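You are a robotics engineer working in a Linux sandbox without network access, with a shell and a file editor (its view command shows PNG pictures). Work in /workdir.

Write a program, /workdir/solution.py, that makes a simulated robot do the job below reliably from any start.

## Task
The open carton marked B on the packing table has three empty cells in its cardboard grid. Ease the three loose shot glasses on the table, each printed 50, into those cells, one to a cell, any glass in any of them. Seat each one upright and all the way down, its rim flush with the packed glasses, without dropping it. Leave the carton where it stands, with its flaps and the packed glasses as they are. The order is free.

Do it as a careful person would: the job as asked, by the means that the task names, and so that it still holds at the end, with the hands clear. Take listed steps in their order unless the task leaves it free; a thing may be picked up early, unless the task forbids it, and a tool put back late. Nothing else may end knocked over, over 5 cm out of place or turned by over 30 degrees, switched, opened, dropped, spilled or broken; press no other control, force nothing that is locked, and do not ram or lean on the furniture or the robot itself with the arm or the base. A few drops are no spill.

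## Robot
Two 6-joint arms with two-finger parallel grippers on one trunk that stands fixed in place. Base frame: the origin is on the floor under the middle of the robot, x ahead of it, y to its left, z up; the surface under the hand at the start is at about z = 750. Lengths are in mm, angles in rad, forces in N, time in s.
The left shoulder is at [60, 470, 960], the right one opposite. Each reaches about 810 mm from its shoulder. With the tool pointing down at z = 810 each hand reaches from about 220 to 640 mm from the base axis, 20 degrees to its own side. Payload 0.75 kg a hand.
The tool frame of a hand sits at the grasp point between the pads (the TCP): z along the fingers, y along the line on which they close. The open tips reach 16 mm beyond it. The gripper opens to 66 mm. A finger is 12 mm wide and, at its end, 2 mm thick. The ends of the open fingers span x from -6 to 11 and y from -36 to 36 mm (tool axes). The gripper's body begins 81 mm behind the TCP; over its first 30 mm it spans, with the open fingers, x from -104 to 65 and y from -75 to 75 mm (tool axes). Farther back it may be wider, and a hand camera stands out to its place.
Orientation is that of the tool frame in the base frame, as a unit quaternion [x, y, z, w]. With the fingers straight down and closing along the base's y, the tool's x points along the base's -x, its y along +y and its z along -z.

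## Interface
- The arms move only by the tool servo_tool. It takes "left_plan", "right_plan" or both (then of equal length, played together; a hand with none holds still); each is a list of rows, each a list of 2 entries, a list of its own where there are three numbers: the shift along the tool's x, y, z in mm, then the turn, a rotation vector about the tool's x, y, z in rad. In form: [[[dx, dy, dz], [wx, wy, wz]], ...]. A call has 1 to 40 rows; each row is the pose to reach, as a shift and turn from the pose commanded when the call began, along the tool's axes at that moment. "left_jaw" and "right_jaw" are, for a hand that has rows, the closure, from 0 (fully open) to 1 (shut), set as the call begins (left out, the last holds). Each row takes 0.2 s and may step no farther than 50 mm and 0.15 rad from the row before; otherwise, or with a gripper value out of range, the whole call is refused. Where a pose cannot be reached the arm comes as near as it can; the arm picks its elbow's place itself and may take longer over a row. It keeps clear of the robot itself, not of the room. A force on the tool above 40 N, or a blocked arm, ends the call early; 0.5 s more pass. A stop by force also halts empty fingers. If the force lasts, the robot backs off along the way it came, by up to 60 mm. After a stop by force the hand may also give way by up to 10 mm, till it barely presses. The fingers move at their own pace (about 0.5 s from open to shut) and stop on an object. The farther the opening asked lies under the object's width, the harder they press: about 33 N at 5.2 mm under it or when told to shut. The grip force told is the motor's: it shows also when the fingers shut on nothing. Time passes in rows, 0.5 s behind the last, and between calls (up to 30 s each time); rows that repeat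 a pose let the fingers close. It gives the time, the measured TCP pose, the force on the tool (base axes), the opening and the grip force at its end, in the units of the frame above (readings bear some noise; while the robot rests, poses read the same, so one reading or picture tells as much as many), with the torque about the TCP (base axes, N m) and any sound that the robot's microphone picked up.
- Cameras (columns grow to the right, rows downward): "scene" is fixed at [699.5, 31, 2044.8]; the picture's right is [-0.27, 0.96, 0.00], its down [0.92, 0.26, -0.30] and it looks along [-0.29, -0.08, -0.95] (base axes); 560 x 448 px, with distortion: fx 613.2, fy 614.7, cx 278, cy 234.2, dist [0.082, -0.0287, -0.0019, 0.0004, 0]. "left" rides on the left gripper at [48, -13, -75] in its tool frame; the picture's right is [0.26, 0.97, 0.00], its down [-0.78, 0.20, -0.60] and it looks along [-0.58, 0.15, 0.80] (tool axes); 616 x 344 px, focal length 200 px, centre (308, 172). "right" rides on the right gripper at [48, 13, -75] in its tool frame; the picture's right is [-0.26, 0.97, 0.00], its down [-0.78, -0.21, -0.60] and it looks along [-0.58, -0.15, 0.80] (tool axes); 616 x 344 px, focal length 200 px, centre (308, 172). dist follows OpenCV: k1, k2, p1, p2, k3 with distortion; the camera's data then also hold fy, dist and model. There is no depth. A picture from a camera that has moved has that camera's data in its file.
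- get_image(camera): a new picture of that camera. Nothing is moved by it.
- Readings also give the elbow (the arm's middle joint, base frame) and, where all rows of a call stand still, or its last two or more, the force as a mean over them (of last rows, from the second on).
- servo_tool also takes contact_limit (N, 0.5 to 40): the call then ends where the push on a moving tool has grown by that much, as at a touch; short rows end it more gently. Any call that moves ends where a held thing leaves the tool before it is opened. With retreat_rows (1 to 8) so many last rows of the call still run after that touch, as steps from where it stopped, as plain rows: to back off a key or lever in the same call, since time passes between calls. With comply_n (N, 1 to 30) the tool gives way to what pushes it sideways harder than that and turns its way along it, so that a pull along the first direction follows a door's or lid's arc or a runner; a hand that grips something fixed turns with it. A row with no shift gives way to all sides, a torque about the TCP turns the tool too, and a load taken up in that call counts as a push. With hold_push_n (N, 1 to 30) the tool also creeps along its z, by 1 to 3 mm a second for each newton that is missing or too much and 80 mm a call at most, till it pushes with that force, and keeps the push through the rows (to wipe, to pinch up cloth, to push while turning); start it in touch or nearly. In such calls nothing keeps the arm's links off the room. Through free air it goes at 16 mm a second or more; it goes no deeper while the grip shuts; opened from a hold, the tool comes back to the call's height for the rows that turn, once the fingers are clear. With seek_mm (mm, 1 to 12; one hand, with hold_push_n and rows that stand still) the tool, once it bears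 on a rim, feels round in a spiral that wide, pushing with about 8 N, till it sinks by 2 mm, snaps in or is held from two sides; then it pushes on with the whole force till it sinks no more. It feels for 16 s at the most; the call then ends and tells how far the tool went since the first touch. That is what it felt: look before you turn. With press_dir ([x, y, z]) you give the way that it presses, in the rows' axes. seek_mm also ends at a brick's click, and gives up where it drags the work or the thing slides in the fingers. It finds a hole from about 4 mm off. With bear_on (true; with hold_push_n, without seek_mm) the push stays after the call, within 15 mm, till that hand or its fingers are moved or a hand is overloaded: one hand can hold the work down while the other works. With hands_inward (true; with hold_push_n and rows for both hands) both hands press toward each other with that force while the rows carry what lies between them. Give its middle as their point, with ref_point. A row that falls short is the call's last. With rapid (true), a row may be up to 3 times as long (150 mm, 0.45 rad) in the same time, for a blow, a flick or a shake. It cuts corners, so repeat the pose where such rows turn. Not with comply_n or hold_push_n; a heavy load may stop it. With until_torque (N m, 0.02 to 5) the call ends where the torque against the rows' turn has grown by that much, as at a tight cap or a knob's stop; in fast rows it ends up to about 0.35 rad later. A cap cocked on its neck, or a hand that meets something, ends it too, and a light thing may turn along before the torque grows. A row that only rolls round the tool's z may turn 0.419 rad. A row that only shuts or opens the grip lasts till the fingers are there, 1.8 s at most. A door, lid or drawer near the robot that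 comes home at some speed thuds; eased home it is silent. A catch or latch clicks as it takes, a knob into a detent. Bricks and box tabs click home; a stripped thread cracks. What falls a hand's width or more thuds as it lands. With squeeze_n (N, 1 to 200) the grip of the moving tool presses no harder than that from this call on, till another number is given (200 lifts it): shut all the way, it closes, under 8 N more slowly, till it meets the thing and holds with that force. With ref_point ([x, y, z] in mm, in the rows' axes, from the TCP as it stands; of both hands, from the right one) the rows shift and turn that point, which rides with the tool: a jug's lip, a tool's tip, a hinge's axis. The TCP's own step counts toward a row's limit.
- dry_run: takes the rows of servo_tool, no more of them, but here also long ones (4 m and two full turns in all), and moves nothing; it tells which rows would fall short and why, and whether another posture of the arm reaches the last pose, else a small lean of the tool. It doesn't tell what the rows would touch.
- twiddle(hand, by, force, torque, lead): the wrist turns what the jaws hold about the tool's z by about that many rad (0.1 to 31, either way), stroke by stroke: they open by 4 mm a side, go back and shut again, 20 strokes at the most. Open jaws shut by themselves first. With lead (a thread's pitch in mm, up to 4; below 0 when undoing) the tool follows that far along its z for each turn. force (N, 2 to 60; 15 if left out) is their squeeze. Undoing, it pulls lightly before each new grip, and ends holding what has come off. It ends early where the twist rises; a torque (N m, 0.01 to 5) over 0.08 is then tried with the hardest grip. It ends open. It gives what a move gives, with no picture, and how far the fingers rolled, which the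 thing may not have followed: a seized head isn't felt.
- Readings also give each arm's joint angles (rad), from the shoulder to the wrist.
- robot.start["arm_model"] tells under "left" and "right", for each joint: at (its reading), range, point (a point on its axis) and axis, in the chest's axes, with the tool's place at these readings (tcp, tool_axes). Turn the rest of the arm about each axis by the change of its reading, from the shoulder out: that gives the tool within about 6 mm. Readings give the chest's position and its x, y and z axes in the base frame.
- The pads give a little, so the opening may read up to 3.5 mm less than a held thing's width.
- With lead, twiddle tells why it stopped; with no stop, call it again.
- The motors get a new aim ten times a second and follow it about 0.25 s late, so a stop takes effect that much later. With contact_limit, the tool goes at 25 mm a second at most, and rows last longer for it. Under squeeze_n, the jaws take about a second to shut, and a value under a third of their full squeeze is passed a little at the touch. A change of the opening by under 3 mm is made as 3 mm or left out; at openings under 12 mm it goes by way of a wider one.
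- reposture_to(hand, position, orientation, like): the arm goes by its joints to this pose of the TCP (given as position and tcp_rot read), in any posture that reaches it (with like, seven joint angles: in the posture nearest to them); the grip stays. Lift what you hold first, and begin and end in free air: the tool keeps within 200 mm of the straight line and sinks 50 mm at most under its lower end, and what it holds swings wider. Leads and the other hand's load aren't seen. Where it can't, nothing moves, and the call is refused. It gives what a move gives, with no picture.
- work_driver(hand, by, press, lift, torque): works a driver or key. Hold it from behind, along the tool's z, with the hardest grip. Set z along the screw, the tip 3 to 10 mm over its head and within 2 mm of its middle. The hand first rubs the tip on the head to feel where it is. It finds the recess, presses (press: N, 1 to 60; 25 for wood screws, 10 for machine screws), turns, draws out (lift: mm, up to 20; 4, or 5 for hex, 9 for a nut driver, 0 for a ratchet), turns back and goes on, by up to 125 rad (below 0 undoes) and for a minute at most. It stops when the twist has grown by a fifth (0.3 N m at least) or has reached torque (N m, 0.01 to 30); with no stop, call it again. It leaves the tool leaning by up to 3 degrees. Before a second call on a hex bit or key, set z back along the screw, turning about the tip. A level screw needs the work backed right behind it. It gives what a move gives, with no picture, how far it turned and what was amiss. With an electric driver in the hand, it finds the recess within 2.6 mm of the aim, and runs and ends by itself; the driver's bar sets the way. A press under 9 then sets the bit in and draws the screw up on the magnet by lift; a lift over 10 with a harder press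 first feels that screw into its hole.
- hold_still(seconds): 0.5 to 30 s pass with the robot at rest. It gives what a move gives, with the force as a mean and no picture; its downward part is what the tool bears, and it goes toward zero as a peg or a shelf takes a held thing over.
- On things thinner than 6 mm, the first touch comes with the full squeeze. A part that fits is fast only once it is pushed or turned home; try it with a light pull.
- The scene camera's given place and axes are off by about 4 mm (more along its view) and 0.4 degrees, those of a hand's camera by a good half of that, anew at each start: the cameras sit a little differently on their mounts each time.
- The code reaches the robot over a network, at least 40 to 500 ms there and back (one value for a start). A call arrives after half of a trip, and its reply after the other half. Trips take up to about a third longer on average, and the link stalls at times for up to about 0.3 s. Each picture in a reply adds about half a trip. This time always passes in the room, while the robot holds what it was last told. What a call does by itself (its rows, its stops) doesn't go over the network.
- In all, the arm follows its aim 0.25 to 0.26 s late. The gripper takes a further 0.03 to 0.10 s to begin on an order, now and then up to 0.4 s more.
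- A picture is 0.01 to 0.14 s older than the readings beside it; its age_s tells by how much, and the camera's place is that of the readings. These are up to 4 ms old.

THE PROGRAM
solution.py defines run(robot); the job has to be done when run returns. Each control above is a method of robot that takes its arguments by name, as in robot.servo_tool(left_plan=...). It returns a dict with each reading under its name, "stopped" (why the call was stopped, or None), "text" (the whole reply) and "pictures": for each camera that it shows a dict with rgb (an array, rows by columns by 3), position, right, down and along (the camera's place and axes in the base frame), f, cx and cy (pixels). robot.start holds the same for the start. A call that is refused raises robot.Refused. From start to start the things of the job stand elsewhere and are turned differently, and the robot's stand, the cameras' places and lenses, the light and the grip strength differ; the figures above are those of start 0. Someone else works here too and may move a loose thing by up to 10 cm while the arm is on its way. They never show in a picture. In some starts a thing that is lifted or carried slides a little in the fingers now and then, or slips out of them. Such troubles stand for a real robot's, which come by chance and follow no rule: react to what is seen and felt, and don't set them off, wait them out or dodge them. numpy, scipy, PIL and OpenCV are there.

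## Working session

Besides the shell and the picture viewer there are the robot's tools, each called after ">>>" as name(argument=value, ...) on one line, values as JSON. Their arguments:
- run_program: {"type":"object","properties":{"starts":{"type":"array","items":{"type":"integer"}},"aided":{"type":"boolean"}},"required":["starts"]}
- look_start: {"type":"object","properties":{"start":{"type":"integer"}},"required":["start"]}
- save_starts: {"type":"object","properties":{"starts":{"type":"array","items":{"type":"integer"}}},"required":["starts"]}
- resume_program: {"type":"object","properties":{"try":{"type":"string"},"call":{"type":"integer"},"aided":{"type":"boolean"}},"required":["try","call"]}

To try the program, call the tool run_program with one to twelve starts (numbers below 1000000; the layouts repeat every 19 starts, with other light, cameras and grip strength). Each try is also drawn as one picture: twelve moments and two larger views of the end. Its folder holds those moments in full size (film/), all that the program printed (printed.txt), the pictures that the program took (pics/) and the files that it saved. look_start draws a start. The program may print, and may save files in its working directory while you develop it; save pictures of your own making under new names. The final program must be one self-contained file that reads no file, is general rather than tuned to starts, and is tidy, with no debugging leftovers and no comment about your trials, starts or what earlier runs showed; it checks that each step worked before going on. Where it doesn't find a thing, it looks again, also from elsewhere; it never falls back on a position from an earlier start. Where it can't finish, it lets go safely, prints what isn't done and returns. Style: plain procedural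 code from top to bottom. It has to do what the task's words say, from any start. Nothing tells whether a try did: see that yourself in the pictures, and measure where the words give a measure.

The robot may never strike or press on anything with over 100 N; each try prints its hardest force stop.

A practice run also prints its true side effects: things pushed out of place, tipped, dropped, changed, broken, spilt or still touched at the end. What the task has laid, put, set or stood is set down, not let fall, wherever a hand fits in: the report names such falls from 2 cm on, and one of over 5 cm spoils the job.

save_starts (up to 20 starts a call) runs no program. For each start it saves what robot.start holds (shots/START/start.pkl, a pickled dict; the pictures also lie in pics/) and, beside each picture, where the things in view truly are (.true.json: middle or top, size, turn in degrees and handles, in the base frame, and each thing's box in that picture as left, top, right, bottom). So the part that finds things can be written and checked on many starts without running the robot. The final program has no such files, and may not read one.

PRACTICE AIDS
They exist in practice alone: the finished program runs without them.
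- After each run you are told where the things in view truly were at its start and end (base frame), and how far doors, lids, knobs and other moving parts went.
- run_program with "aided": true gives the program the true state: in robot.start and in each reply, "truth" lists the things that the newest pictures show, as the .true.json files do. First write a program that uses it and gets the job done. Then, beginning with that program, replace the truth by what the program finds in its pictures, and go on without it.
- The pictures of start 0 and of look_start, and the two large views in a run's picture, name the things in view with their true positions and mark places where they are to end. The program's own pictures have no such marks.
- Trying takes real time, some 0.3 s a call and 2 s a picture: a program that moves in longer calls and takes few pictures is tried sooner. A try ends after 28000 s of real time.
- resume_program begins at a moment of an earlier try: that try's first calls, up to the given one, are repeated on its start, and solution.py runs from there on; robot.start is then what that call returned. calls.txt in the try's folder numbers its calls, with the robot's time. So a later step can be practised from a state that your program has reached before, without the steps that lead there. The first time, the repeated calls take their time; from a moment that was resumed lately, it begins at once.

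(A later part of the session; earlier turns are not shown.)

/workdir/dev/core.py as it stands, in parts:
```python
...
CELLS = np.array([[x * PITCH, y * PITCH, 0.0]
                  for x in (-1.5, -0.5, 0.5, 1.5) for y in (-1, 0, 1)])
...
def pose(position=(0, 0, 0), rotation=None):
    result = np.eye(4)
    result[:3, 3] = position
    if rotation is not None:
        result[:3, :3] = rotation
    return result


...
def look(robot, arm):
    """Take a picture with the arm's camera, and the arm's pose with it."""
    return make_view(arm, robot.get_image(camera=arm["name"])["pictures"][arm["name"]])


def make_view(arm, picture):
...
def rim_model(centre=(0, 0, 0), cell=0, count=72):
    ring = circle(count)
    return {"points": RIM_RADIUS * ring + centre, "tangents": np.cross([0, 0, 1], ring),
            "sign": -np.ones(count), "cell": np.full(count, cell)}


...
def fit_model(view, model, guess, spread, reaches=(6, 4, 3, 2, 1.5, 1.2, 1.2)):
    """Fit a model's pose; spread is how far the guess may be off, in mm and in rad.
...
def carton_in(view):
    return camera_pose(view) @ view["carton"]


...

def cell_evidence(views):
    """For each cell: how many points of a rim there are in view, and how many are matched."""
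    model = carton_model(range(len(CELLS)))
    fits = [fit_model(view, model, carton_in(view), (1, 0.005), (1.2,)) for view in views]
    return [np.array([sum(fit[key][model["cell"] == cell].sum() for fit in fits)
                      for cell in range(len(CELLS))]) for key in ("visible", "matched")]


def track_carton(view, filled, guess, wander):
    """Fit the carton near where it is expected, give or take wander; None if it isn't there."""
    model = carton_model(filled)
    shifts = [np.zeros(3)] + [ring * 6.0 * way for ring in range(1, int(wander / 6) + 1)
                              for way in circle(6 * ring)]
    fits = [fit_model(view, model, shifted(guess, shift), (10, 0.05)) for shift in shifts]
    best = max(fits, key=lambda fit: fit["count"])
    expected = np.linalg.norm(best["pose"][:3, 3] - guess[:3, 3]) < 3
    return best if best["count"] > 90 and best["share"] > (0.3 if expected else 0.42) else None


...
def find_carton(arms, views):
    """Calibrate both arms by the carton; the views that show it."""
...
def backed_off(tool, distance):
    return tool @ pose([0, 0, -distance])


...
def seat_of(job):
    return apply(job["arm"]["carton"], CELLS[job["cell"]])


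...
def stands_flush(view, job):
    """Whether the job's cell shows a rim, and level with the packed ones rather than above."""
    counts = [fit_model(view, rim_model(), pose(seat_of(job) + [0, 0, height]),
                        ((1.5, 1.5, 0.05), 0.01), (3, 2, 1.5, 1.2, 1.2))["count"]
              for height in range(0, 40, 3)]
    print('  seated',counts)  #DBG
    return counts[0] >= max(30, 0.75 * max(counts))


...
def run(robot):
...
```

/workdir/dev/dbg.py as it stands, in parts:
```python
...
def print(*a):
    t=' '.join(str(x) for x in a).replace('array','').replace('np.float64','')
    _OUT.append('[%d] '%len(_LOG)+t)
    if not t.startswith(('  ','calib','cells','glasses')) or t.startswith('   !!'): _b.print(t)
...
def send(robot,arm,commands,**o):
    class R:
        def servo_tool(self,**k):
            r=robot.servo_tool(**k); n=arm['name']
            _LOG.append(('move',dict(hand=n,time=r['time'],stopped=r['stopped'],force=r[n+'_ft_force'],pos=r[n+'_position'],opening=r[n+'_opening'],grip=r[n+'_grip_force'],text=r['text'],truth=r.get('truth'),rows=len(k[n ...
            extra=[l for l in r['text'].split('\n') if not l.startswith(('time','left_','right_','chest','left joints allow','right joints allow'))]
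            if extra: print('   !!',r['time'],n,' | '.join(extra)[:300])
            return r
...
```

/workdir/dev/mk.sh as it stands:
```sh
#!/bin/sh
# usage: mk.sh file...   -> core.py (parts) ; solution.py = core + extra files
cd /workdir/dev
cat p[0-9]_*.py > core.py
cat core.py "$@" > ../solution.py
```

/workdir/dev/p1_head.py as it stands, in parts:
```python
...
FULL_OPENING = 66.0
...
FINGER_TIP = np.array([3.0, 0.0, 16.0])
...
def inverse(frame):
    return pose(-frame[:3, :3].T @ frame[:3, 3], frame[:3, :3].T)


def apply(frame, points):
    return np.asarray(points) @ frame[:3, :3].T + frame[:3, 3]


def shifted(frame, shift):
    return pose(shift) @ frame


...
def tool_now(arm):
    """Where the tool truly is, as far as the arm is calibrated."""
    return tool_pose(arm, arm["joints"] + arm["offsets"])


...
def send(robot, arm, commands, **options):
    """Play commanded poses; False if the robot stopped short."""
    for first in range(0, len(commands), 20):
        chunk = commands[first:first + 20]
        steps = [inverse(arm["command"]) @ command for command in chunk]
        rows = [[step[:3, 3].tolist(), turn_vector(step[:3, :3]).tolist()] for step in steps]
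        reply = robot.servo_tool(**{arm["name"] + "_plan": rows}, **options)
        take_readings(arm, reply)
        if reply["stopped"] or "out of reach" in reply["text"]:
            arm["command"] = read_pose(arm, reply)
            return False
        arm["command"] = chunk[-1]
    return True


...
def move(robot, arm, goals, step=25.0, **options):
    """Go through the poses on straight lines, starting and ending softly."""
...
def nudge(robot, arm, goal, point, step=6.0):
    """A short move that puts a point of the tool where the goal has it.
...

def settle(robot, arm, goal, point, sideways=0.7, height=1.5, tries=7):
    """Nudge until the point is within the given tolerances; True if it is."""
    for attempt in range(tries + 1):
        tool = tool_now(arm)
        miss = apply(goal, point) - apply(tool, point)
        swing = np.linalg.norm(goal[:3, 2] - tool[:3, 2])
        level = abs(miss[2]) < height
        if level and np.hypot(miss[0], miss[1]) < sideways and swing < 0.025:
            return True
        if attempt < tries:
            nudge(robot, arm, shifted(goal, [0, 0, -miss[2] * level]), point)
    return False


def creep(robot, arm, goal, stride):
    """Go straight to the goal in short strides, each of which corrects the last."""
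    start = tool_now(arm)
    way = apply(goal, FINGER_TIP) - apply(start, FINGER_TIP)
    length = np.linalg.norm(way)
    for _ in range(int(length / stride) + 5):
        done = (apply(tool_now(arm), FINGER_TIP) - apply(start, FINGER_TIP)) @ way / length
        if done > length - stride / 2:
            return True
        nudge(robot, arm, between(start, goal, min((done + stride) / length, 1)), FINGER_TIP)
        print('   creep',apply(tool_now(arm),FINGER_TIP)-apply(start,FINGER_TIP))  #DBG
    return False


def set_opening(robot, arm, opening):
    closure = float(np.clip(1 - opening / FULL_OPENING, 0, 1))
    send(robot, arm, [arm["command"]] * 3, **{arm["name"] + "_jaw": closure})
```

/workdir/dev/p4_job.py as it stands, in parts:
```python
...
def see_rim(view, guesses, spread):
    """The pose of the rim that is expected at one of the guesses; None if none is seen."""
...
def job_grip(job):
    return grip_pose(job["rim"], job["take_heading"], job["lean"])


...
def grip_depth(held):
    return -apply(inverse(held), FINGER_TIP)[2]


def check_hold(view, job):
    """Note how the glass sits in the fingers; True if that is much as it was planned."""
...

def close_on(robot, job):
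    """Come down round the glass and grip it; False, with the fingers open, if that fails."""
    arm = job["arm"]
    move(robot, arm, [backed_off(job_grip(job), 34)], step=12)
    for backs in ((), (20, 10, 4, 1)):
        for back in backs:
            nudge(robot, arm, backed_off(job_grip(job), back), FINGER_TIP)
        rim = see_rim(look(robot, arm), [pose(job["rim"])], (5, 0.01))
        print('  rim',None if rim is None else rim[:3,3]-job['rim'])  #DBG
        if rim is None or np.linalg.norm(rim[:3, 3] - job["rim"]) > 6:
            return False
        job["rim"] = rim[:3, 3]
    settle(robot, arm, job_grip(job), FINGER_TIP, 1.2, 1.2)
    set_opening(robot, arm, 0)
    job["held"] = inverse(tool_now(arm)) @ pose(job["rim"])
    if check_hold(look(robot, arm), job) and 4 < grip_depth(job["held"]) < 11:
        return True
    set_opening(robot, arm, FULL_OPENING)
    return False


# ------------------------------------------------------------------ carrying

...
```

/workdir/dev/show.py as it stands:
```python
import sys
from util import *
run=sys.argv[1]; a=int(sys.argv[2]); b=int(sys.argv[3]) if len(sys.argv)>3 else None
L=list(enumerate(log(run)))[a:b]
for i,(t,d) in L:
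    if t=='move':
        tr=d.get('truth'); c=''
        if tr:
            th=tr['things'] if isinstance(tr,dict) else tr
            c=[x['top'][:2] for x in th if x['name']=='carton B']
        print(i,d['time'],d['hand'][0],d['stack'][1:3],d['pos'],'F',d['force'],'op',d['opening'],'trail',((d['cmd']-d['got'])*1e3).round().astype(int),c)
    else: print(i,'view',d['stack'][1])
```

>>> run_program(starts=[0,3,12])

```text
start 0: the program ran to its end; ended at 1593 s after 697 calls; force stops 0; side effects: none; picture: runs/014_start0/film.png
truly, at the start (base frame, mm): glass middle [375.0, 83.0, 781.0], turned 93.0 degrees; carton B top [370.0, -69.0, 753.0], turned 180.0 degrees; glass middle [383.0, -296.0, 781.0], turned -90.0 degrees; glass middle [499.0, 237.0, 781.0], turned 87.0 degrees; carton b wide flap middle [370.0, -202.0, 829.0], turned to 170.0 degrees (shut 0.0, open 170.0); carton b near dust flap middle [248.0, -69.0, 834.0], turned to 125.0 degrees (shut 0.0, open 125.0); glass middle [342.0, -124.0, 784.0], turned -173.0 degrees; glass middle [287.0, -124.0, 784.0], turned -18.0 degrees; divider middle [370.0, -69.0, 781.0], turned 180.0 degrees; carton b far dust flap middle [488.0, -69.0, 836.0], turned to 112.0 degrees (shut 0.0, open 125.0); carton b narrow flap middle [370.0, 47.0, 826.0], turned to 170.0 degrees (shut 0.0, open 170.0); glass middle [287.0, -69.0, 784.0], turned -144.0 degrees; glass middle [397.0, -69.0, 784.0], turned -118.0 degrees; carton middle [370.0, -69.0, 784.0], turned 180.0 degrees; glass middle [452.0, -124.0, 784.0], turned -33.0 degrees; glass middle [342.0, -14.0, 784.0], turned 37.0 degrees
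truly, at the end (base frame, mm): glass middle [397.0, -14.0, 784.0], turned 91.0 degrees; carton B top [370.0, -69.0, 753.0], turned -180.0 degrees; glass middle [395.0, -126.0, 784.0], turned -102.0 degrees; glass middle [340.0, -67.0, 784.0], turned 65.0 degrees; carton b wide flap middle [370.0, -202.0, 829.0], turned to 170.0 degrees (shut 0.0, open 170.0); parcel scale tare button middle [494.0, 315.0, 769.0], slid to -0.0 (shut 0.0, open 2.0); glass middle [288.0, -124.0, 784.0], turned -18.0 degrees; glass middle [343.0, -124.0, 784.0], turned -173.0 degrees; carton b near dust flap middle [248.0, -69.0, 834.0], turned to 125.0 degrees (shut 0.0, open 125.0); glass middle [453.0, -124.0, 784.0], turned -33.0 degrees; parcel scale middle [580.0, 370.0, 759.0], turned -90.0 degrees; glass middle [288.0, -69.0, 784.0], turned -144.0 degrees; carton b narrow flap middle [370.0, 47.0, 826.0], turned to 170.0 degrees (shut 0.0, open 170.0); divider middle [369.0, -68.0, 781.0], turned -180.0 degrees; carton middle [370.0, -69.0, 784.0], turned -180.0 degrees; glass middle [398.0, -69.0, 784.0], turned -118.0 degrees
truly, parts that move: carton b wide flap turns from 0 (shut) to 170 (open) degrees: 170 at the start, 170 to 170 on the way, 170 at the end; carton b near dust flap turns from 0 (shut) to 125 (open) degrees: 125 at the start, 125 to 125 on the way, 125 at the end; carton b far dust flap turns from 0 (shut) to 125 (open) degrees: 112 at the start, 112 to 112 on the way, 112 at the end; carton b narrow flap turns from 0 (shut) to 170 (open) degrees: 170 at the start, 170 to 170 on the way, 170 at the end; parcel scale tare button slides from 0 (shut) to 2 (open) mm: -0 at the start, -0 to -0 on the way, -0 at the end; label printer print button slides from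 0 (shut) to 2 (open) mm: -0 at the start, -0 to -0 on the way, -0 at the end; label printer power button slides from 0 (shut) to 2 (open) mm: -0 at the start, -0 to -0 on the way, -0 at the end
FAILED
FAILED
FAILED
FAILED
Not done: 2 of the cells show no glass seated flush.

start 3: the program ran to its end; ended at 1239 s after 578 calls; force stops 0; side effects: none; picture: runs/014_start3/film.png
truly, at the start (base frame, mm): glass middle [266.0, 168.0, 781.0], turned -175.0 degrees; carton B top [353.0, -100.0, 753.0], turned 180.0 degrees; glass middle [425.0, -333.0, 781.0], turned -91.0 degrees; glass middle [370.0, 249.0, 781.0], turned 1.0 degrees; carton b wide flap middle [353.0, -233.0, 829.0], turned to 170.0 degrees (shut 0.0, open 170.0); carton b far dust flap middle [471.0, -100.0, 836.0], turned to 112.0 degrees (shut 0.0, open 125.0); glass middle [435.0, -155.0, 784.0], turned -33.0 degrees; carton b narrow flap middle [353.0, 16.0, 826.0], turned to 170.0 degrees (shut 0.0, open 170.0); glass middle [325.0, -155.0, 784.0], turned -173.0 degrees; glass middle [435.0, -100.0, 784.0], turned 96.0 degrees; glass middle [380.0, -100.0, 784.0], turned -118.0 degrees; divider middle [353.0, -100.0, 781.0], turned 180.0 degrees; glass middle [270.0, -155.0, 784.0], turned -18.0 degrees; carton middle [353.0, -100.0, 784.0], turned 180.0 degrees; carton b near dust flap middle [231.0, -100.0, 834.0], turned to 125.0 degrees (shut 0.0, open 125.0); glass middle [270.0, -100.0, 784.0], turned -144.0 degrees
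truly, at the end (base frame, mm): glass middle [378.0, -46.0, 784.0], turned 176.0 degrees; carton B top [353.0, -101.0, 753.0], turned -180.0 degrees; glass middle [379.0, -157.0, 784.0], turned -89.0 degrees; glass middle [323.0, -101.0, 784.0], turned -6.0 degrees; carton b wide flap middle [353.0, -233.0, 829.0], turned to 170.0 degrees (shut 0.0, open 170.0); glass middle [270.0, -156.0, 784.0], turned -18.0 degrees; glass middle [324.0, -155.0, 784.0], turned -171.0 degrees; carton b near dust flap middle [230.0, -101.0, 834.0], turned to 125.0 degrees (shut 0.0, open 125.0); glass middle [435.0, -155.0, 784.0], turned -33.0 degrees; glass middle [270.0, -101.0, 784.0], turned -144.0 degrees; divider middle [352.0, -101.0, 781.0], turned -179.0 degrees; carton middle [353.0, -101.0, 784.0], turned -180.0 degrees; glass middle [380.0, -100.0, 784.0], turned -118.0 degrees; carton b far dust flap middle [471.0, -100.0, 836.0], turned to 112.0 degrees (shut 0.0, open 125.0); glass middle [435.0, -100.0, 784.0], turned 96.0 degrees; glass middle [270.0, -46.0, 784.0], turned 120.0 degrees
truly, parts that move: carton b wide flap turns from 0 (shut) to 170 (open) degrees: 170 at the start, 170 to 170 on the way, 170 at the end; carton b far dust flap turns from 0 (shut) to 125 (open) degrees: 112 at the start, 112 to 112 on the way, 112 at the end; carton b narrow flap turns from 0 (shut) to 170 (open) degrees: 170 at the start, 170 to 170 on the way, 170 at the end; carton b near dust flap turns from 0 (shut) to 125 (open) degrees: 125 at the start, 125 to 125 on the way, 125 at the end; parcel scale tare button slides from 0 (shut) to 2 (open) mm: -0 at the start, -0 to -0 on the way, -0 at the end
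FAILED
FAILED
FAILED
FAILED
All cells hold a glass, flush with the packed ones.

start 12: the program ran to its end; ended at 1432 s after 616 calls; force stops 0; side effects: none; picture: runs/014_start12/film.png
truly, at the start (base frame, mm): glass middle [328.0, 83.0, 781.0], turned -92.0 degrees; carton B top [320.0, -128.0, 753.0], turned -180.0 degrees; glass middle [315.0, -413.0, 781.0], turned -180.0 degrees; glass middle [328.0, 257.0, 781.0], turned 175.0 degrees; carton b narrow flap middle [320.0, -12.0, 826.0], turned to 170.0 degrees (shut 0.0, open 170.0); carton b wide flap middle [320.0, -261.0, 829.0], turned to 170.0 degrees (shut 0.0, open 170.0); carton b near dust flap middle [198.0, -128.0, 834.0], turned to 125.0 degrees (shut 0.0, open 125.0); glass middle [292.0, -73.0, 784.0], turned 37.0 degrees; glass middle [237.0, -73.0, 784.0], turned 120.0 degrees; carton b far dust flap middle [438.0, -128.0, 836.0], turned to 112.0 degrees (shut 0.0, open 125.0); glass middle [402.0, -183.0, 784.0], turned -33.0 degrees; glass middle [402.0, -73.0, 784.0], turned 33.0 degrees; polishing swab middle [700.0, -473.0, 836.0], turned 180.0 degrees; divider middle [320.0, -128.0, 781.0], turned 180.0 degrees; glass middle [237.0, -128.0, 784.0], turned -144.0 degrees; glass middle [347.0, -128.0, 784.0], turned -118.0 degrees
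truly, at the end (base frame, mm): glass middle [293.0, -130.0, 784.0], turned -112.0 degrees; carton B top [321.0, -128.0, 753.0], turned -180.0 degrees; glass middle [351.0, -183.0, 784.0], turned -137.0 degrees; glass middle [348.0, -72.0, 784.0], turned 150.0 degrees; carton b wide flap middle [322.0, -261.0, 829.0], turned to 170.0 degrees (shut 0.0, open 170.0); glass middle [293.0, -184.0, 784.0], turned -170.0 degrees; glass middle [239.0, -183.0, 784.0], turned -18.0 degrees; carton b near dust flap middle [199.0, -128.0, 834.0], turned to 125.0 degrees (shut 0.0, open 125.0); glass middle [405.0, -182.0, 784.0], turned -35.0 degrees; carton b far dust flap middle [440.0, -128.0, 836.0], turned to 112.0 degrees (shut 0.0, open 125.0); divider middle [321.0, -128.0, 781.0], turned -179.0 degrees; glass middle [239.0, -128.0, 784.0], turned -144.0 degrees; glass middle [349.0, -128.0, 784.0], turned -118.0 degrees; carton middle [321.0, -128.0, 784.0], turned -180.0 degrees; glass middle [404.0, -128.0, 784.0], turned 96.0 degrees; glass middle [291.0, -74.0, 784.0], turned 36.0 degrees
truly, parts that move: carton b narrow flap turns from 0 (shut) to 170 (open) degrees: 170 at the start, 170 to 170 on the way, 170 at the end; carton b wide flap turns from 0 (shut) to 170 (open) degrees: 170 at the start, 170 to 170 on the way, 170 at the end; carton b near dust flap turns from 0 (shut) to 125 (open) degrees: 125 at the start, 125 to 125 on the way, 125 at the end; carton b far dust flap turns from 0 (shut) to 125 (open) degrees: 112 at the start, 112 to 112 on the way, 112 at the end; parcel scale tare button slides from 0 (shut) to 2 (open) mm: -0 at the start, -0 to -0 on the way, -0 at the end; label printer power button slides from 0 (shut) to 2 (open) mm: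 -0 at the start, -0 to -0 on the way, -0 at the end; label printer print button slides from 0 (shut) to 2 (open) mm: -0 at the start, -0 to -0 on the way, -0 at the end
FAILED
FAILED
FAILED
FAILED
All cells hold a glass, flush with the packed ones.
```

```bash
cd /workdir; grep -E "calib|cells|glasses|option|----|RETRY|SET|FAILED|not held|seated|release|down |!!" runs/014_start0/out.txt | sed 's/  */ /g' | cut -c1-190 | tail -n +7
```

```text
[41] option right [ 378. -298. 813.] 6 [ 0. 67. 58.] [9. 1.5]
[41] ---- pack 1
[43] FAILED
[67] calib right [327, 299, 256] [ 0. -2. 4. -9. 21. -47.] [364.5 -70.91 817.96] -0.0 [ 0.95 -1.34 1.15]
[67] calib left [208, 181] [ 0. 4. -1. -28. -43. 46.] [375.68 -65.28 815.9 ] -0.7 [-0.69 0.18 -0.5 ]
[86] calib right [491, 437, 433, 424, 327, 299, 256] [ -0. -3. 3. -11. 25. -47.] [364.39 -72.12 817.96] -0.0 [ 0.95 -1.34 1.15]
[86] calib left [499, 481, 430, 418, 208, 181] [ -0. -1. -1. -27. -36. 65.] [379.29 -65.06 816.91] 0.3 [-0.69 0.18 -0.5 ]
[86] cells 241/320 281/372 306/386 277/409 28/447 320/431 29/399 303/420 37/423 223/324 232/339 207/308
[86] glasses [(([ 377., -298., 814.]), 139), (([506., 241., 815.]), 51), (([384., 88., 814.]), 28), (([481., 200., 815.]), 6), (([ 705., -247., 812.]), 4), (([791., 461., 814.]), 2), (([791.
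[86] option right [ 377. -298. 814.] 6 [ 0. 70. 58.] [10.2 1.5]
[86] ---- pack 2
[102] SET DOWN
[106] down 8 [-0.44 0.77 8.18]
[107] down 3 [ 0.23 -0.98 3.09]
[108] down 0 [ 0.42 -0.43 0.28]
[109] down -1.5 [ 1.08 1.07 -0.06]
[110] FAILED
[134] calib right [330, 282, 256] [ 0. -3. 4. -10. 23. -48.] [364.6 -71.55 818.03] 0.0 [ 0.8 -1.49 1.73]
[134] calib left [213, 186] [ -0. 4. 0. -25. -42. 56.] [378.28 -66.13 816.04] -0.2 [-0.43 0.12 -0.41]
[153] calib right [483, 444, 436, 421, 330, 282, 256] [ 0. -3. 5. -11. 24. -47.] [364.61 -72. 817.11] -0.0 [ 0.8 -1.49 1.73]
[153] calib left [495, 477, 432, 422, 213, 186] [ -0. -1. 1. -27. -36. 64.] [379.34 -64.88 816.19] 0.2 [-0.43 0.12 -0.41]
[153] cells 250/315 276/366 310/385 275/408 33/447 308/427 30/401 299/418 30/423 224/330 246/342 206/310
[153] glasses [(([ 377., -298., 813.]), 139), (([506., 241., 814.]), 40), (([384., 88., 813.]), 26), (([462., 224., 817.]), 3), (([748., -84., 818.]), 2), (([793., 500., 813.]), 2)]
[187] calib right [483, 444, 436, 423, 421, 399, 330, 299, 282, 256] [ 0. -4. 4. -11. 25. -46.] [364.45 -72.09 817.3 ] -0.1 [ 0.8 -1.49 1.73]
[187] calib left [495, 477, 432, 422, 213, 186] [ 0. -0. 1. -27. -36. 64.] [379.34 -64.91 816.13] 0.2 [-0.43 0.12 -0.41]
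[206] calib right [485, 483, 448, 444, 436, 431, 423, 421, 410, 399, 330, 299, 282, 256] [ 0. -4. 5. -11. 24. -46.] [364.48 -72.14 817.05] -0.1 [ 0.8 -1.49 1.73]
[206] calib left [495, 494, 477, 470, 432, 430, 422, 420, 213, 186] [ 0. -1. 1. -27. -34. 65.] [379.19 -64.72 816.45] 0.3 [-0.43 0.12 -0.41]
[206] cells 444/576 522/692 588/730 530/827 58/887 584/827 59/840 588/827 54/797 488/721 498/710 435/631
[206] glasses [(([ 377., -298., 813.]), 410), (([506., 242., 813.]), 163), (([383., 88., 814.]), 70), (([462., 223., 817.]), 4), (([793., 500., 812.]), 4), (([748., -84., 818.]), 2)]
[206] option right [ 377. -298. 813.] 6 [ 0. 71. 58.] [10.2 1.5]
[206] ---- pack 3
[239] release at [0.9 1.2] for 2.0
[249] seated [47, 40, 37, 35, 32, 18, 22, 21, 19, 9, 5, 2, 11, 10]
[251] option left [506. 242. 813.] 4 [ 21. -27. -46.] [79.2 2. ]
[251] ---- pack 4
[275] not held 0.0 25.8
[275] SET DOWN
[275] FAILED
[299] calib right [290, 283, 258] [ -0. -3. 4. -9. 21. -46.] [365.11 -71.3 817.83] 0.0 [ 0.77 -1.48 1.68]
[299] calib left [220, 195] [ -0. 4. -1. -28. -35. 43.] [373.34 -64.45 815.82] -0.7 [-0.45 0.09 -0.91]
[318] calib right [470, 436, 411, 402, 290, 283, 258] [ 0. -5. 5. -11. 23. -46.] [364.7 -72.15 817.65] 0.0 [ 0.77 -1.48 1.68]
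[318] calib left [511, 468, 430, 421, 220, 195] [ 0. 2. -4. -28. -32. 64.] [379.22 -64.55 816.32] 0.4 [-0.45 0.09 -0.91]
[318] cells 245/316 270/366 301/385 278/415 28/452 300/431 118/408 283/418 30/421 215/324 233/338 205/308
[318] glasses [(([502., 242., 815.]), 50), (([384., 88., 813.]), 30), (([792., 499., 813.]), 8), (([742., -85., 823.]), 2), (([461., 228., 816.]), 1)]
[352] calib right [470, 436, 411, 402, 382, 367, 303, 290, 283, 258] [ 0. -5. 4. -10. 24. -47.] [364.71 -71.69 818.03] 0.1 [ 0.77 -1.48 1.68]
[352] calib left [511, 468, 430, 421, 220, 195] [ -0. 2. -4. -28. -32. 64.] [379.22 -64.55 816.32] 0.4 [-0.45 0.09 -0.91]
[371] calib right [471, 470, 436, 436, 427, 412, 411, 402, 382, 367, 303, 290, 283, 258] [ 0. -5. 4. -11. 24. -47.] [364.64 -71.83 817.95] 0.1 [ 0.77 -1.48 1.68]
[371] calib left [511, 499, 477, 468, 436, 430, 426, 421, 220, 195] [ 0. 1. -4. -28. -31. 64.] [379.32 -64.45 816.93] 0.4 [-0.45 0.09 -0.91]
[371] cells 426/576 528/695 566/728 533/834 53/892 571/830 241/844 560/828 64/794 477/713 488/705 426/631
[371] glasses [(([503., 243., 814.]), 165), (([384., 88., 814.]), 76), (([791., 499., 814.]), 7), (([461., 227., 817.]), 4), (([741., -85., 823.]), 4)]
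[371] option left [503. 243. 814.] 4 [ 18. -27. -49.] [78.3 2. ]
[371] ---- pack 5
[387] SET DOWN
[392] down 8 [-0.19 -0.59 7.88]
[393] down 3 [-0.31 -0.45 2.77]
[394] down 0 [ 0.71 -0.19 0.41]
[395] down -1.5 [ 1.23 -0.42 0.44]
[396] FAILED
[420] calib right [303, 288, 263] [ 0. -3. 4. -10. 22. -47.] [364.85 -71.65 818.36] 0.1 [ 0.75 -1.49 1.53]
[420] calib left [217, 204] [ -0. 4. -1. -26. -34. 46.] [373.54 -64.61 815.92] -0.6 [-0.44 0.07 -0.35]
[439] calib right [477, 440, 410, 406, 303, 288, 263] [ 0. -5. 4. -11. 25. -47.] [364.6 -72.18 818.44] 0.1 [ 0.75 -1.49 1.53]
[439] calib left [503, 477, 431, 420, 217, 204] [ 0. 1. -0. -27. -33. 65.] [379.19 -64.42 815.54] 0.4 [-0.44 0.07 -0.35]
[439] cells 243/316 279/368 304/387 272/406 34/448 299/429 120/405 288/416 36/420 226/326 234/342 207/309
[439] glasses [(([503., 242., 814.]), 53), (([383., 88., 813.]), 30), (([461., 226., 818.]), 3), (([748., -84., 821.]), 1)]
[473] calib right [477, 440, 410, 406, 386, 348, 303, 296, 288, 263] [ 0. -6. 3. -10. 26. -47.] [364.55 -72.06 818.94] 0.1 [ 0.75 -1.49 1.53]
[473] calib left [503, 477, 431, 420, 217, 204] [ 0. 1. -0. -27. -33. 65.] [379.2 -64.42 815.51] 0.4 [-0.44 0.07 -0.35]
[492] calib right [477, 475, 440, 434, 411, 410, 406, 405, 386, 348, 303, 296, 288, 263] [ 0. -7. 3. -11. 26. -47.] [364.47 -72.21 818.96] 0.1 [ 0.75 -1.49 1.53]
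[492] calib left [508, 503, 477, 473, 435, 431, 420, 418, 217, 204] [ -0. 0. 0. -28. -33. 66.] [379.34 -64.27 815.64] 0.5 [-0.44 0.07 -0.35]
[492] cells 426/576 534/693 562/731 529/828 62/888 559/827 244/841 571/822 64/790 470/708 492/706 428/631
[492] glasses [(([503., 242., 813.]), 172), (([383., 88., 813.]), 78), (([460., 226., 818.]), 3), (([747., -84., 821.]), 1)]
[492] option left [503. 242. 813.] 4 [ 18. -27. -49.] [77.9 1.9]
[492] ---- pack 6
[523] release at [4.9 1. ] for 5.5
[536] seated [55, 47, 12, 15, 12, 10, 10, 9, 10, 13, 16, 9, 11, 7]
[539] option left [383. 88. 813.] 8 [ 33. -89. -90.] [ 5.3 -0.1]
[539] ---- pack 7
[591] release at [8. 0.7] for 7.5
[602] seated [52, 30, 16, 26, 17, 10, 5, 8, 14, 19, 26, 19, 15, 20]
[626] calib right [332, 275, 259] [ -0. 6. -0. -12. 19. -46.] [365.97 -69.65 813.28] -0.0 [ 0.78 -1.44 1.7 ]
[626] calib left [218, 192] [ 0. -7. -2. -33. -19. 92.] [382.83 -60.31 814.92] 2.1 [-0.66 0.05 -0.42]
[644] calib right [486, 430, 426, 413, 332, 275, 259] [ 0. 1. 1. -11. 25. -44.] [364.28 -70.82 815.43] -0.2 [ 0.78 -1.44 1.7 ]
[644] calib left [412, 409, 400, 399, 218, 192] [ 0. -8. 0. -25. -28. 74.] [378.16 -63.9 819.28] 1.1 [-0.66 0.05 -0.42]
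[644] cells 212/314 248/354 255/379 243/408 121/449 195/433 98/409 249/420 298/422 201/329 226/345 127/308
[644] glasses [(([ 700., -247., 813.]), 2), (([784., 491., 819.]), 1)]
[678] calib right [486, 430, 430, 426, 413, 404, 332, 280, 275, 259] [ -0. 1. 1. -10. 25. -45.] [364.39 -70.52 815.89] -0.1 [ 0.78 -1.44 1.7 ]
[678] calib left [412, 409, 400, 399, 218, 192] [ -0. -8. 0. -25. -28. 74.] [378.15 -63.92 819.24] 1.1 [-0.66 0.05 -0.42]
[697] calib right [486, 479, 431, 430, 430, 426, 425, 413, 404, 401, 332, 280, 275, 259] [ 0. 1. 1. -10. 25. -45.] [364.16 -70.75 816.01] -0.1 [ 0.78 -1.44 1.7 ]
[697] calib left [413, 412, 409, 409, 407, 406, 400, 399, 218, 192] [ -0. -8. 1. -24. -29. 73.] [377.67 -63.73 819.3 ] 1.0 [-0.66 0.05 -0.42]
[697] cells 397/567 451/672 480/724 503/825 232/889 339/833 207/849 503/831 568/796 452/723 476/713 253/628
[697] glasses [(([536., 288., 817.]), 2), (([ 700., -200., 813.]), 0)]
[697] Not done: 2 of the cells show no glass seated flush.
```

```bash
cd /workdir/dev; python3 - <<'E'
s=open('p2_vision.py').read()
a=s.index('def cell_evidence('); b=s.index('def track_carton(')
s=s[:a]+'''def fit_in_cell(view, seat):
    """Fit a level rim at the height of that place, allowing for its play in the cell."""
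    return fit_model(view, rim_model(), pose(seat[:3, 3], seat[:3, :3]), ((1.5, 1.5, 0.05), 0.004),
                     (3, 2, 1.5, 1.2, 1.2))


def cell_evidence(views):
    """For each cell: how many points of a rim there are in view, and how many are matched."""
    fits = [[fit_in_cell(view, carton_in(view) @ pose(cell)) for view in views] for cell in CELLS]
    return [np.array([sum(fit[key].sum() for fit in row) for row in fits])
            for key in ("visible", "matched")]


'''+s[b:]
s=s.replace("fit_model(view, rim_model(), pose(seat[:3, 3], seat[:3, :3]), ((1.5, 1.5, 0.05), 0.004),\n                     (3, 2, 1.5, 1.2, 1.2))","fit_model(view, rim_model(), seat, ((1.5, 1.5, 0.05), 0.004), (3, 2, 1.5, 1.2, 1.2))").replace("at the height of that place","at the height of that pose")
open('p2_vision.py','w').write(s)
s=open('p4_job.py').read()
s=s.replace('''    counts = [fit_model(view, rim_model(), pose(seat_of(job) + [0, 0, height]),
                        ((1.5, 1.5, 0.05), 0.01), (3, 2, 1.5, 1.2, 1.2))["count"]
''','''    counts = [fit_in_cell(view, pose(seat_of(job) + [0, 0, height]))["count"]
''')
open('p4_job.py','w').write(s)
E
./mk.sh dbg.py
cat > an10.py <<'E'
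import sys,glob,re,time,numpy as np,core,util
from core import *
from multiprocessing import Pool
core.print=lambda *a:None
def one(run):
    txt=open(f'/workdir/runs/{run}/out.txt').read()
    ends=[int(m) for m in re.findall(r'\[(\d+)\] cells',txt)]
    L=util.log(run); out=[]
    for e in ends[-1:] if run[:3]!='014' else [ends[0],ends[-4],ends[-2]]:
        ids=[i for i in range(max(e-41,0),e) if L[i][0]=='view' and L[i][1]['stack'][1]=='tour']
        arms={}; V=[]
        for i in ids[::-1]:
            d=L[i][1]; arm=arms.setdefault(d['arm']['name'],dict(d['arm'])); arm['opening']=d['arm']['opening']
            V.append(make_view(arm,d['pic']))
        S=find_carton([arms['right'],arms['left']],V)
        t=time.time(); vis,m=cell_evidence(S); r=m/vis
        out.append(f'{run} {e} {len(S)} '+' '.join('%2d'%(100*x) for x in np.sort(r))+' t=%.1f'%(time.time()-t))
    return '\n'.join(out)
if __name__=='__main__':
    runs=[r.split('/')[-1] for r in sorted(glob.glob('/workdir/runs/01[124]_*'))]
    with Pool(4) as p:
        for o in p.imap(one,runs): print(o)
E
nproc; OMP_NUM_THREADS=1 python3 an10.py
```

```text
2
011_start0 41 14  9  9 10 67 69 71 71 72 75 77 83 83 t=1.7
011_start108 40 13  8  9 14 59 63 64 64 70 73 77 78 79 t=1.5
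011_start131 40 12  7 10 10 42 46 46 51 52 57 58 62 64 t=1.4
011_start25 40 15 11 13 14 70 70 72 72 76 76 82 83 84 t=2.7
011_start46 40 14  8  9 12 57 60 60 61 61 62 72 73 73 t=1.7
011_start69 41 14 16 18 19 69 74 75 76 76 76 81 81 87 t=1.7
012_start1001 40 14  9 12 14 56 59 61 63 67 68 74 75 78 t=2.2
012_start10010 40 10  7  8  8 47 49 52 54 57 57 66 68 71 t=0.6
012_start2002 40 13  8  9 10 61 63 64 66 66 68 70 74 75 t=1.5
012_start3003 41 12  8  8 14 51 56 57 58 62 64 70 73 74 t=1.4
012_start4004 164 14  8 54 54 55 57 57 57 57 62 66 71 72 t=1.8
012_start5005 122 15  9 10 69 71 72 73 73 74 76 81 83 84 t=1.9
012_start6006 127 14  9 12 58 61 63 65 66 67 68 74 77 80 t=1.5
012_start7007 40 14 11 13 14 70 73 73 74 76 77 81 84 84 t=1.7
012_start8008 174 14  8 51 53 54 54 56 57 58 58 66 68 70 t=2.0
012_start9009 123 15 12 14 70 71 73 74 74 74 78 81 83 84 t=2.0
014_start0 41 14  9 10 11 67 68 70 71 72 73 79 81 82 t=0.7
014_start0 439 13  8 12 62 68 69 70 72 73 74 78 80 80 t=1.8
014_start0 644 13 62 66 67 67 71 71 71 72 75 76 80 82 t=0.7
014_start12 41 13  8 10 12 52 55 56 57 58 60 71 72 75 t=0.9
014_start12 336 12  8 12 52 52 53 56 57 59 61 68 69 76 t=1.2
014_start12 453 11  8 12 55 56 57 60 62 63 64 72 73 80 t=0.9
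014_start3 41 13 12 14 15 69 75 75 78 79 81 84 87 91 t=0.8
014_start3 311 13 14 17 71 71 75 75 76 78 80 82 83 92 t=1.5
014_start3 433 13 15 17 72 73 73 75 77 79 81 82 85 92 t=0.7
```

```bash
cd /workdir; for r in 3 12; do echo == $r; grep -E "option|----|RETRY|SET|FAILED|not held|seated|release|down -|!!" runs/014_start$r/out.txt | sed 's/  */ /g' | cut -c1-100; done
```

```text
== 3
[41] option right [ 435. -334. 815.] 6 [ 0. 62. 58.] [9.9 1.6]
[41] ---- pack 1
[43] FAILED
[86] option right [ 435. -335. 815.] 6 [ 0. 59. 58.] [9.2 1.6]
[86] ---- pack 2
[100] SET DOWN
[107] down -1.5 [ 1.2 0.3 -0.04]
[108] FAILED
[204] option right [ 436. -335. 816.] 6 [ 0. 59. 58.] [9. 1.6]
[204] ---- pack 3
[234] release at [1.6 1.6] for 2.0
[244] seated [54, 36, 29, 32, 32, 22, 23, 21, 18, 11, 10, 9, 9, 13]
[246] option left [379. 256. 814.] 4 [ 24. -43. -46.] [55.4 1.6]
[246] ---- pack 4
[268] not held 0.0 25.4
[268] SET DOWN
[268] FAILED
[364] option left [381. 255. 815.] 4 [ 24. -40. -45.] [52.6 1.6]
[364] ---- pack 5
[381] SET DOWN
[389] down -1.5 [ 1.18 -0.73 0.49]
[390] FAILED
[486] option left [382. 254. 815.] 4 [ 24. -40. -45.] [52.4 1.6]
[486] ---- pack 6
[519] release at [6. 3.5] for 5.5
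[530] seated [59, 64, 26, 15, 16, 9, 11, 8, 11, 14, 11, 9, 10, 8]
[533] option left [278. 175. 816.] 8 [ 18. -54. -63.] [77.6 -0.6]
[533] ---- pack 7
[564] release at [3.4 0.5] for 4.5
[575] seated [69, 47, 29, 26, 14, 12, 10, 9, 11, 11, 10, 8, 11, 11]
== 12
[41] option right [ 315. -411. 811.] 6 [ 0. 13. 57.] [41. 1.1]
[41] ---- pack 1
[43] FAILED
[86] option right [ 315. -411. 811.] 6 [ 0. 13. 57.] [40.9 1.1]
[86] ---- pack 2
[102] SET DOWN
[109] down -1.5 [-0.58 -0.41 -0.56]
[110] FAILED
[206] option right [ 313. -411. 813.] 6 [ 0. 13. 57.] [41.4 1.2]
[206] ---- pack 3
[233] RETRY ENTRY False 54.50524903560927 7.131093951680971
[253] release at [5.6 1.3] for 5.5
[263] seated [33, 30, 36, 28, 26, 24, 29, 27, 23, 22, 14, 14, 6, 11]
[265] option right [331. 78. 811.] 8 [18. 70. 51.] [10.3 1.6]
[265] ---- pack 4
[292] not held 0.0 19.2
[292] SET DOWN
[292] FAILED
[389] option right [332. 80. 814.] 4 [21. 70. 47.] [9.2 2.3]
[389] ---- pack 5
[409] FAILED
[506] option right [332. 81. 813.] 4 [21. 73. 47.] [10.4 2.2]
[506] ---- pack 6
[535] RETRY ENTRY False 52.03004698752943 5.271050910961338
[557] release at [6. 0.2] for 5.5
[566] seated [51, 32, 21, 14, 11, 6, 4, 3, 2, 3, 5, 2, 6, 14]
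[568] option left [324. 260. 814.] 8 [ 21. -39. -62.] [117.1 -0.8]
[568] ---- pack 7
[602] release at [3.2 1. ] for 4.0
[613] seated [62, 51, 34, 20, 18, 12, 7, 6, 12, 10, 15, 11, 6, 14]
```

```bash
cd /workdir; awk '/^\[389\]/{f=1} /^\[410\]/{f=0} f' runs/014_start12/out.txt | sed 's/  */ /g' | cut -c1-130 | tail -n +5; echo; awk '/^\[223\]/{f=1} /^\[254\]/{f=0} f' runs/014_start12/out.txt | sed 's/  */ /g' | cut -c1-100; cd dev;  python3 show.py 014_start12 392 408 | cut -c1-150
```

```text
[389] option right [332. 80. 814.] 4 [21. 70. 47.] [9.2 2.3]
[389] ---- pack 5
[392] over [331.84 80.13 813.79] sees [([327.01, 86.37, 815.49]), ([323.4 , 257.86, 815.67])]
[394] see (72, (1.0))
[394] rim [ 0.14 0.52 -0.25]
[399] see (60, (0.83))
[399] rim [-0.27 -0.31 -0. ]
[408] see (44, (0.8))
[408] held [ 3.39 0.22 11.87] depth 3.7 axis [0.33 0.06] 49.6
[409] FAILED
[434] calib right [318, 308] [ 0. -3. 6. 27. -15. -26.] [ 318.25 -122.92 819.36] 1.0 [ 1.66 2.78 -4.89]
[434] calib left [335, 319] [ -0. 3. 1. 45. -50. -69.] [ 323.15 -133.57 818.64] -0.4 [-0.31 -0.9 -1.4 ]
[453] calib right [374, 366, 335, 318, 308] [ 0. -3. -0. 22. -13. -29.] [ 320.73 -123.48 818.57] 1.1 [ 1.66 2.78 -4.89]
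[453] calib left [505, 474, 435, 395, 335, 319] [ -0. -2. 2. 39. -40. -69.] [ 322.14 -131.55 816.72] -0.3 [-0.31 -0.9 -1.4 ]
[453] cells 167/265 201/313 274/372 230/404 27/440 251/423 176/380 192/392 28/363 181/304 127/279 154/283
[453] glasses [(([332., 81., 812.]), 241), (([333., 253., 812.]), 40)]
[487] calib right [374, 366, 335, 318, 308, 291, 276, 239] [ -0. -2. 1. 20. -10. -24.] [ 320.06 -124.85 817.17] 0.8 [ 1.66 2.78 -4
[487] calib left [505, 474, 435, 395, 335, 319, 210, 174] [ 0. -6. 8. 41. -42. -69.] [ 321.21 -130.9 817.62] -0.4 [-0.31 -0.9 -1.4
[506] calib right [374, 370, 370, 366, 335, 335, 318, 308, 291, 276, 239] [ -0. -4. 2. 20. -10. -24.] [ 320.29 -124.91 817.67] 0.9
[506] calib left [512, 505, 476, 474, 435, 427, 395, 387, 335, 319, 210, 174] [ 0. -5. 5. 40. -40. -68.] [ 321.63 -131.1 817.28] -
[506] cells 335/518 381/593 520/722 391/711 62/839 496/834 329/755 376/792 55/746 383/681 289/669 334/631
[506] glasses [(([332., 81., 813.]), 465), (([332., 253., 813.]), 194), (([498., 277., 815.]), 5)]
[506] option right [332. 81. 813.] 4 [21. 73. 47.] [10.4 2.2]
[506] ---- pack 6
[509] over [331.53 80.7 812.58] sees [([327.27, 87.3 , 814.4 ]), ([323.88, 259.76, 813.8 ])]
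[511] see (72, (1.0))
[511] rim [ 0.07 0.39 -0.28]
[516] see (58, (0.81))
[516] rim [-0.09 -0.08 0.06]
[521] see (45, (0.83))
[521] held [ 0.58 0.03 10.39] depth 6.1 axis [ 0.08 -0.44] 49.4
[523] see (46, (0.85))
[523] held [ 0.61 -0.02 10.21] depth 6.3 axis [0.62 1.59] 49.4
[526] low 90.0 [ 2.3 -0.19 2.96]
[527] see (49, (0.91))
[527] held [ 0.45 -0.02 10.49] depth 6.1 axis [-0.75 -0.53] 49.4
[527] carton (232, (0.46), ([ 0.46, 0.33, -1.18]), ([0.2 , 0.18]))
[528] low 80.0 [0.28 0.12 1.23]
[529] low 74.2 [ 0.79 -0.62 -0.98]
[530] low 66.2 [ 0.02 -0.18 1.02]
[531] low 60.3 [-0.24 0.63 -0.51]
[532] low 52.8 [-0.12 0.9 1.81]
[533] low 47.6 [3.11 2.75 5.88]
[534] low 46.4 [3.02 3.76 5.92]
[535] see (35, (0.66))
[535] held [-0.99 -0.29 11.71] depth 5.6 axis [1.48 3. ] 49.2
[535] RETRY ENTRY False 52.03004698752943 5.271050910961338
[536] creep [-2.82 -1.97 2.11]
[537] creep [-0.38 -0.17 9.05]
[538] creep [-0.67 -1.05 17.14]
[539] creep [ 0.3 -0.33 24.78]
[540] creep [ 0.52 0.1 33.17]
[541] low 90.0 [1.29 2.06 2.81]
[542] see (53, (1.0))
[542] held [-0.12 0. 9.89] depth 6.9 axis [0.32 1.3 ] 49.2
[542] carton (233, (0.48), ([-0.48, -1.16, 0.63]), ([0.65, 0.3 ]))
[543] low 80.0 [-0.2 0.87 3.69]
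[544] low 76.7 [-1.01 -1.42 -2.72]
[545] low 73.5 [ 0.26 -0.44 0.74]
[546] low 67.2 [1.25 2.71 2.85]
[547] low 69.5 [ 0.36 0.09 -1.02]
[548] low 61.5 [-0.2 -0.26 -0.6 ]
[549] low 53.9 [ 0.99 1.01 -0.18]
[550] low 46.7 [ 0.03 -0.76 0.9 ]
[551] low 40.6 [-0.31 -0.09 -0.69]
[552] see (37, (0.67))
[552] held [-1.84 -0.22 11.95] depth 5.6 axis [-2.7 -3.42] 49.2
[553] low 33.5 [-1.19 -0.77 0.85]
[554] low 20.5 [ 0.59 -0.17 0.08]
[555] low 12.5 [ 1.09 -0.61 -0.32]
[556] low 8.5 [ 0.68 -0.18 0.3 ]
[557] low 5.5 [-0.03 -0.01 0.48]
[557] release at [6. 0.2] for 5.5
[558] opened 53.4 0.0
[559] creep [-1.12 -2.08 -0.7 ]
[560] creep [-1. -0.88 1.55]
[561] creep [1.34 1. 7.35]
[562] creep [-0.6 0.7 11.02]
[566] carton (266, (0.52), ([ 0.19, -0.12, -0.74]), ([ 0.33, -0.04]))
[566] seated [51, 32, 21, 14, 11, 6, 4, 3, 2, 3, 5, 2, 6, 14]
[568] option left [324. 260. 814.] 8 [ 21. -39. -62.] [117.1 -0.8]
[568] ---- pack 7
[570] over [323.88 259.76 813.8 ] sees [([331.1 , 253.31, 812.81])]
[572] see (69, (0.96))
[572] rim [-0.21 -0.18 -0.1 ]
[577] see (67, (0.93))
[577] rim [ 0.54 -0.09 -0.18]
[580] see (49, (0.89))
[580] held [ 0.84 -0.03 10.28] depth 6.1 axis [-0.17 0.14] 49.8
[582] see (55, (1.0))
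[582] held [ 0.94 -0.06 9.98] depth 6.4 axis [ 0.22 -0.67] 49.8
[585] low 90.0 [-0.48 -2.15 0.69]
[586] see (50, (0.91))
[586] held [ 0.83 -0.03 10.34] depth 6.1 axis [-0.8 0.12] 49.8
[586] carton (264, (0.5), ([-0.39, -0.79, 0.26]), ([ 0.52, -0.4 ]))
[587] low 80.0 [ 0.54 -0.81 0.76]
[588] low 73.8 [ 0.79 -0.99 2.21]
[589] low 69.0 [-0.88 2.02 -1.52]
[590] low 66.9 [-0.89 1.68 -1.7 ]
[591] low 64.7 [ 0.51 -1.71 -0.64]
[592] low 63.6 [-0.83 1.01 -3.78]
[593] low 52.8 [ 0.47 -0.74 5.56]
[594] low 51.4 [ 1.66 -2.48 1.99]
[595] low 46.4 [-0.23 1.23 -1.46]
[596] see (38, (0.69))
[596] held [ 0.77 -0.02 10.55] depth 5.9 axis [-0.36 -0.29] 49.8
[597] low 32.0 [ 0.79 -1.12 0.85]
[598] low 19.0 [-0.2 0.35 0.1 ]
[599] low 11.0 [-0.61 0.16 -1.65]
[600] low 7.0 [-0.3 -0.49 0.5 ]
[601] low 4.0 [-0.33 0.34 1.36]
[602] low 4.0 [-0.55 0.47 -0.77]
[602] release at [3.2 1. ] for 4.0
[603] opened 53.8 0.0
[604] creep [0.55 0.21 1.57]
[605] creep [-0.07 1.56 0.03]
[606] creep [0.05 1.36 0.43]
[607] creep [0.34 1.04 3.14]
[608] creep [-0.76 -0.22 5. ]
[609] creep [-0.49 -1.06 11.51]
[613] carton (266, (0.56), ([-0.72, -0.3 , -0.84]), ([ 0.05, -0.39]))
[613] seated [62, 51, 34, 20, 18, 12, 7, 6, 12, 10, 15, 11, 6, 14]
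[616] All cells hold a glass, flush with the packed ones.

392 952.9 r ['move', 'close_on'] [323.5, 66.9, 850.3] F [-7.4, -17.7, 1.5] op 65.9 trail [ 4  3 -8 18 -5  1] 
393 view close_on
394 955.2 r ['nudge', 'close_on'] [325.1, 75.0, 839.1] F [-8.1, -19.6, 3.0] op 65.9 trail [ 4  0 -5 20 -7 -1] 
395 956.8 r ['nudge', 'close_on'] [324.6, 78.5, 829.8] F [-8.3, -19.1, 2.0] op 65.9 trail [  1   0  -4  21 -10  -5] 
396 958.4 r ['nudge', 'close_on'] [326.1, 79.5, 824.1] F [-10.6, -18.5, 3.9] op 65.9 trail [ -3   5 -17  20   2  -8] 
397 959.8 r ['nudge', 'close_on'] [329.4, 82.7, 823.5] F [-10.7, -19.5, 1.8] op 65.9 trail [-1  3 -8 18  2 -6] 
398 view close_on
399 961.7 r ['nudge', 'settle'] [329.4, 82.4, 822.7] F [1.0, 1.2, 4.9] op 65.9 trail [ 4  2  6 20  2 -9] 
400 963.1 r ['nudge', 'settle'] [326.8, 79.7, 819.6] F [8.4, 13.0, -0.8] op 65.9 trail [  6 -21   5  14  -4   0] 
401 964.6 r ['nudge', 'settle'] [326.8, 82.2, 818.1] F [0.0, 0.0, 4.8] op 65.9 trail [  2  -4   9  23  -8 -11] 
402 966.0 r ['nudge', 'settle'] [325.9, 81.3, 817.0] F [8.9, 18.7, -2.9] op 65.9 trail [  2 -34  13  22 -10  -6] 
403 967.4 r ['nudge', 'settle'] [325.7, 80.9, 816.7] F [5.2, 14.2, -6.1] op 65.9 trail [ -1 -42  14  20 -10  -4] 
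404 968.9 r ['nudge', 'settle'] [327.4, 78.7, 816.9] F [10.7, 23.5, -5.9] op 65.9 trail [  1 -41  -4  15   6  -1] 
405 970.4 r ['nudge', 'settle'] [328.6, 82.4, 823.6] F [-4.3, -9.1, -2.3] op 65.9 trail [  5 -16  -7  15   1  -4] 
406 972.0 r ['close_on', 'pack_glass'] [328.5, 82.7, 823.9] F [0.4, -2.6, 0.6] op 49.6 trail [  4 -16  -5  15  -1  -1] 
407 view close_on
```

```bash
cd /workdir/dev; python3 - <<'E'
s=open('p4_job.py').read()
a=s.index('def close_on('); b=s.index('# ------------------------------------------------------------------ carrying')
s=s[:a]+'''def update_rim(view, job):
    """Take the place of the job's rim from the view; False if it isn't seen near its place."""
    rim = see_rim(view, [pose(job["rim"])], (5, 0.01))
    print('  rim',None if rim is None else rim[:3,3]-job['rim'])  #DBG
    if rim is None or np.linalg.norm(rim[:3, 3] - job["rim"]) > 6:
        return False
    job["rim"] = rim[:3, 3]
    return True


def close_on(robot, job):
    """Come down round the glass and grip it; False, with the fingers open, if that fails."""
    arm = job["arm"]
    for _ in range(3):
        move(robot, arm, [backed_off(job_grip(job), 34)], step=12)
        if not update_rim(look(robot, arm), job):
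            return False
        for back in (20, 10, 4, 1):
            nudge(robot, arm, backed_off(job_grip(job), back), FINGER_TIP)
        if not update_rim(look(robot, arm), job):
            return False
        settle(robot, arm, job_grip(job), FINGER_TIP)
        set_opening(robot, arm, 0)
        job["held"] = inverse(tool_now(arm)) @ pose(job["rim"])
        if check_hold(look(robot, arm), job) and 4.5 < grip_depth(job["held"]) < 10:
            return True
        print('  REGRIP')  #DBG
        set_opening(robot, arm, FULL_OPENING)
    return False


'''+s[b:]
open('p4_job.py','w').write(s)
s=open('p1_head.py').read()
a=s.index('def settle('); b=s.index('def creep(')
s=s[:a]+'''def settle(robot, arm, goal, point):
    """Nudge until a point of the tool is at its goal, asking less as the joints stick and slip."""
    for slack in np.linspace(1.0, 2.0, 7):
        tool = tool_now(arm)
        miss = apply(goal, point) - apply(tool, point)
        swing = np.linalg.norm(goal[:3, 2] - tool[:3, 2])
        level = -1.1 < miss[2] < 1.2 * slack
        if level and np.hypot(miss[0], miss[1]) < 1.2 * slack and swing < 0.025 * slack:
            return
        nudge(robot, arm, shifted(goal, [0, 0, -miss[2] * level]), point)


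'''+s[b:]
s=s.replace('''        reply = robot.servo_tool(**{arm["name"] + "_plan": rows}, **options)
''','''        try:
            reply = robot.servo_tool(**{arm["name"] + "_plan": rows}, **options)
        except robot.Refused:
            print('   !! refused')  #DBG
            return False
''')
open('p1_head.py','w').write(s)
s=open('dbg.py').read()
s=s.replace("    class R:\n","    class R:\n        Refused=robot.Refused\n")
open('dbg.py','w').write(s)
E
grep -n "settle(" p*.py; ./mk.sh dbg.py; python3 -c "import core"
```

```text
p1_head.py:256:def settle(robot, arm, goal, point):
p4_job.py:109:        settle(robot, arm, job_grip(job), FINGER_TIP)
```

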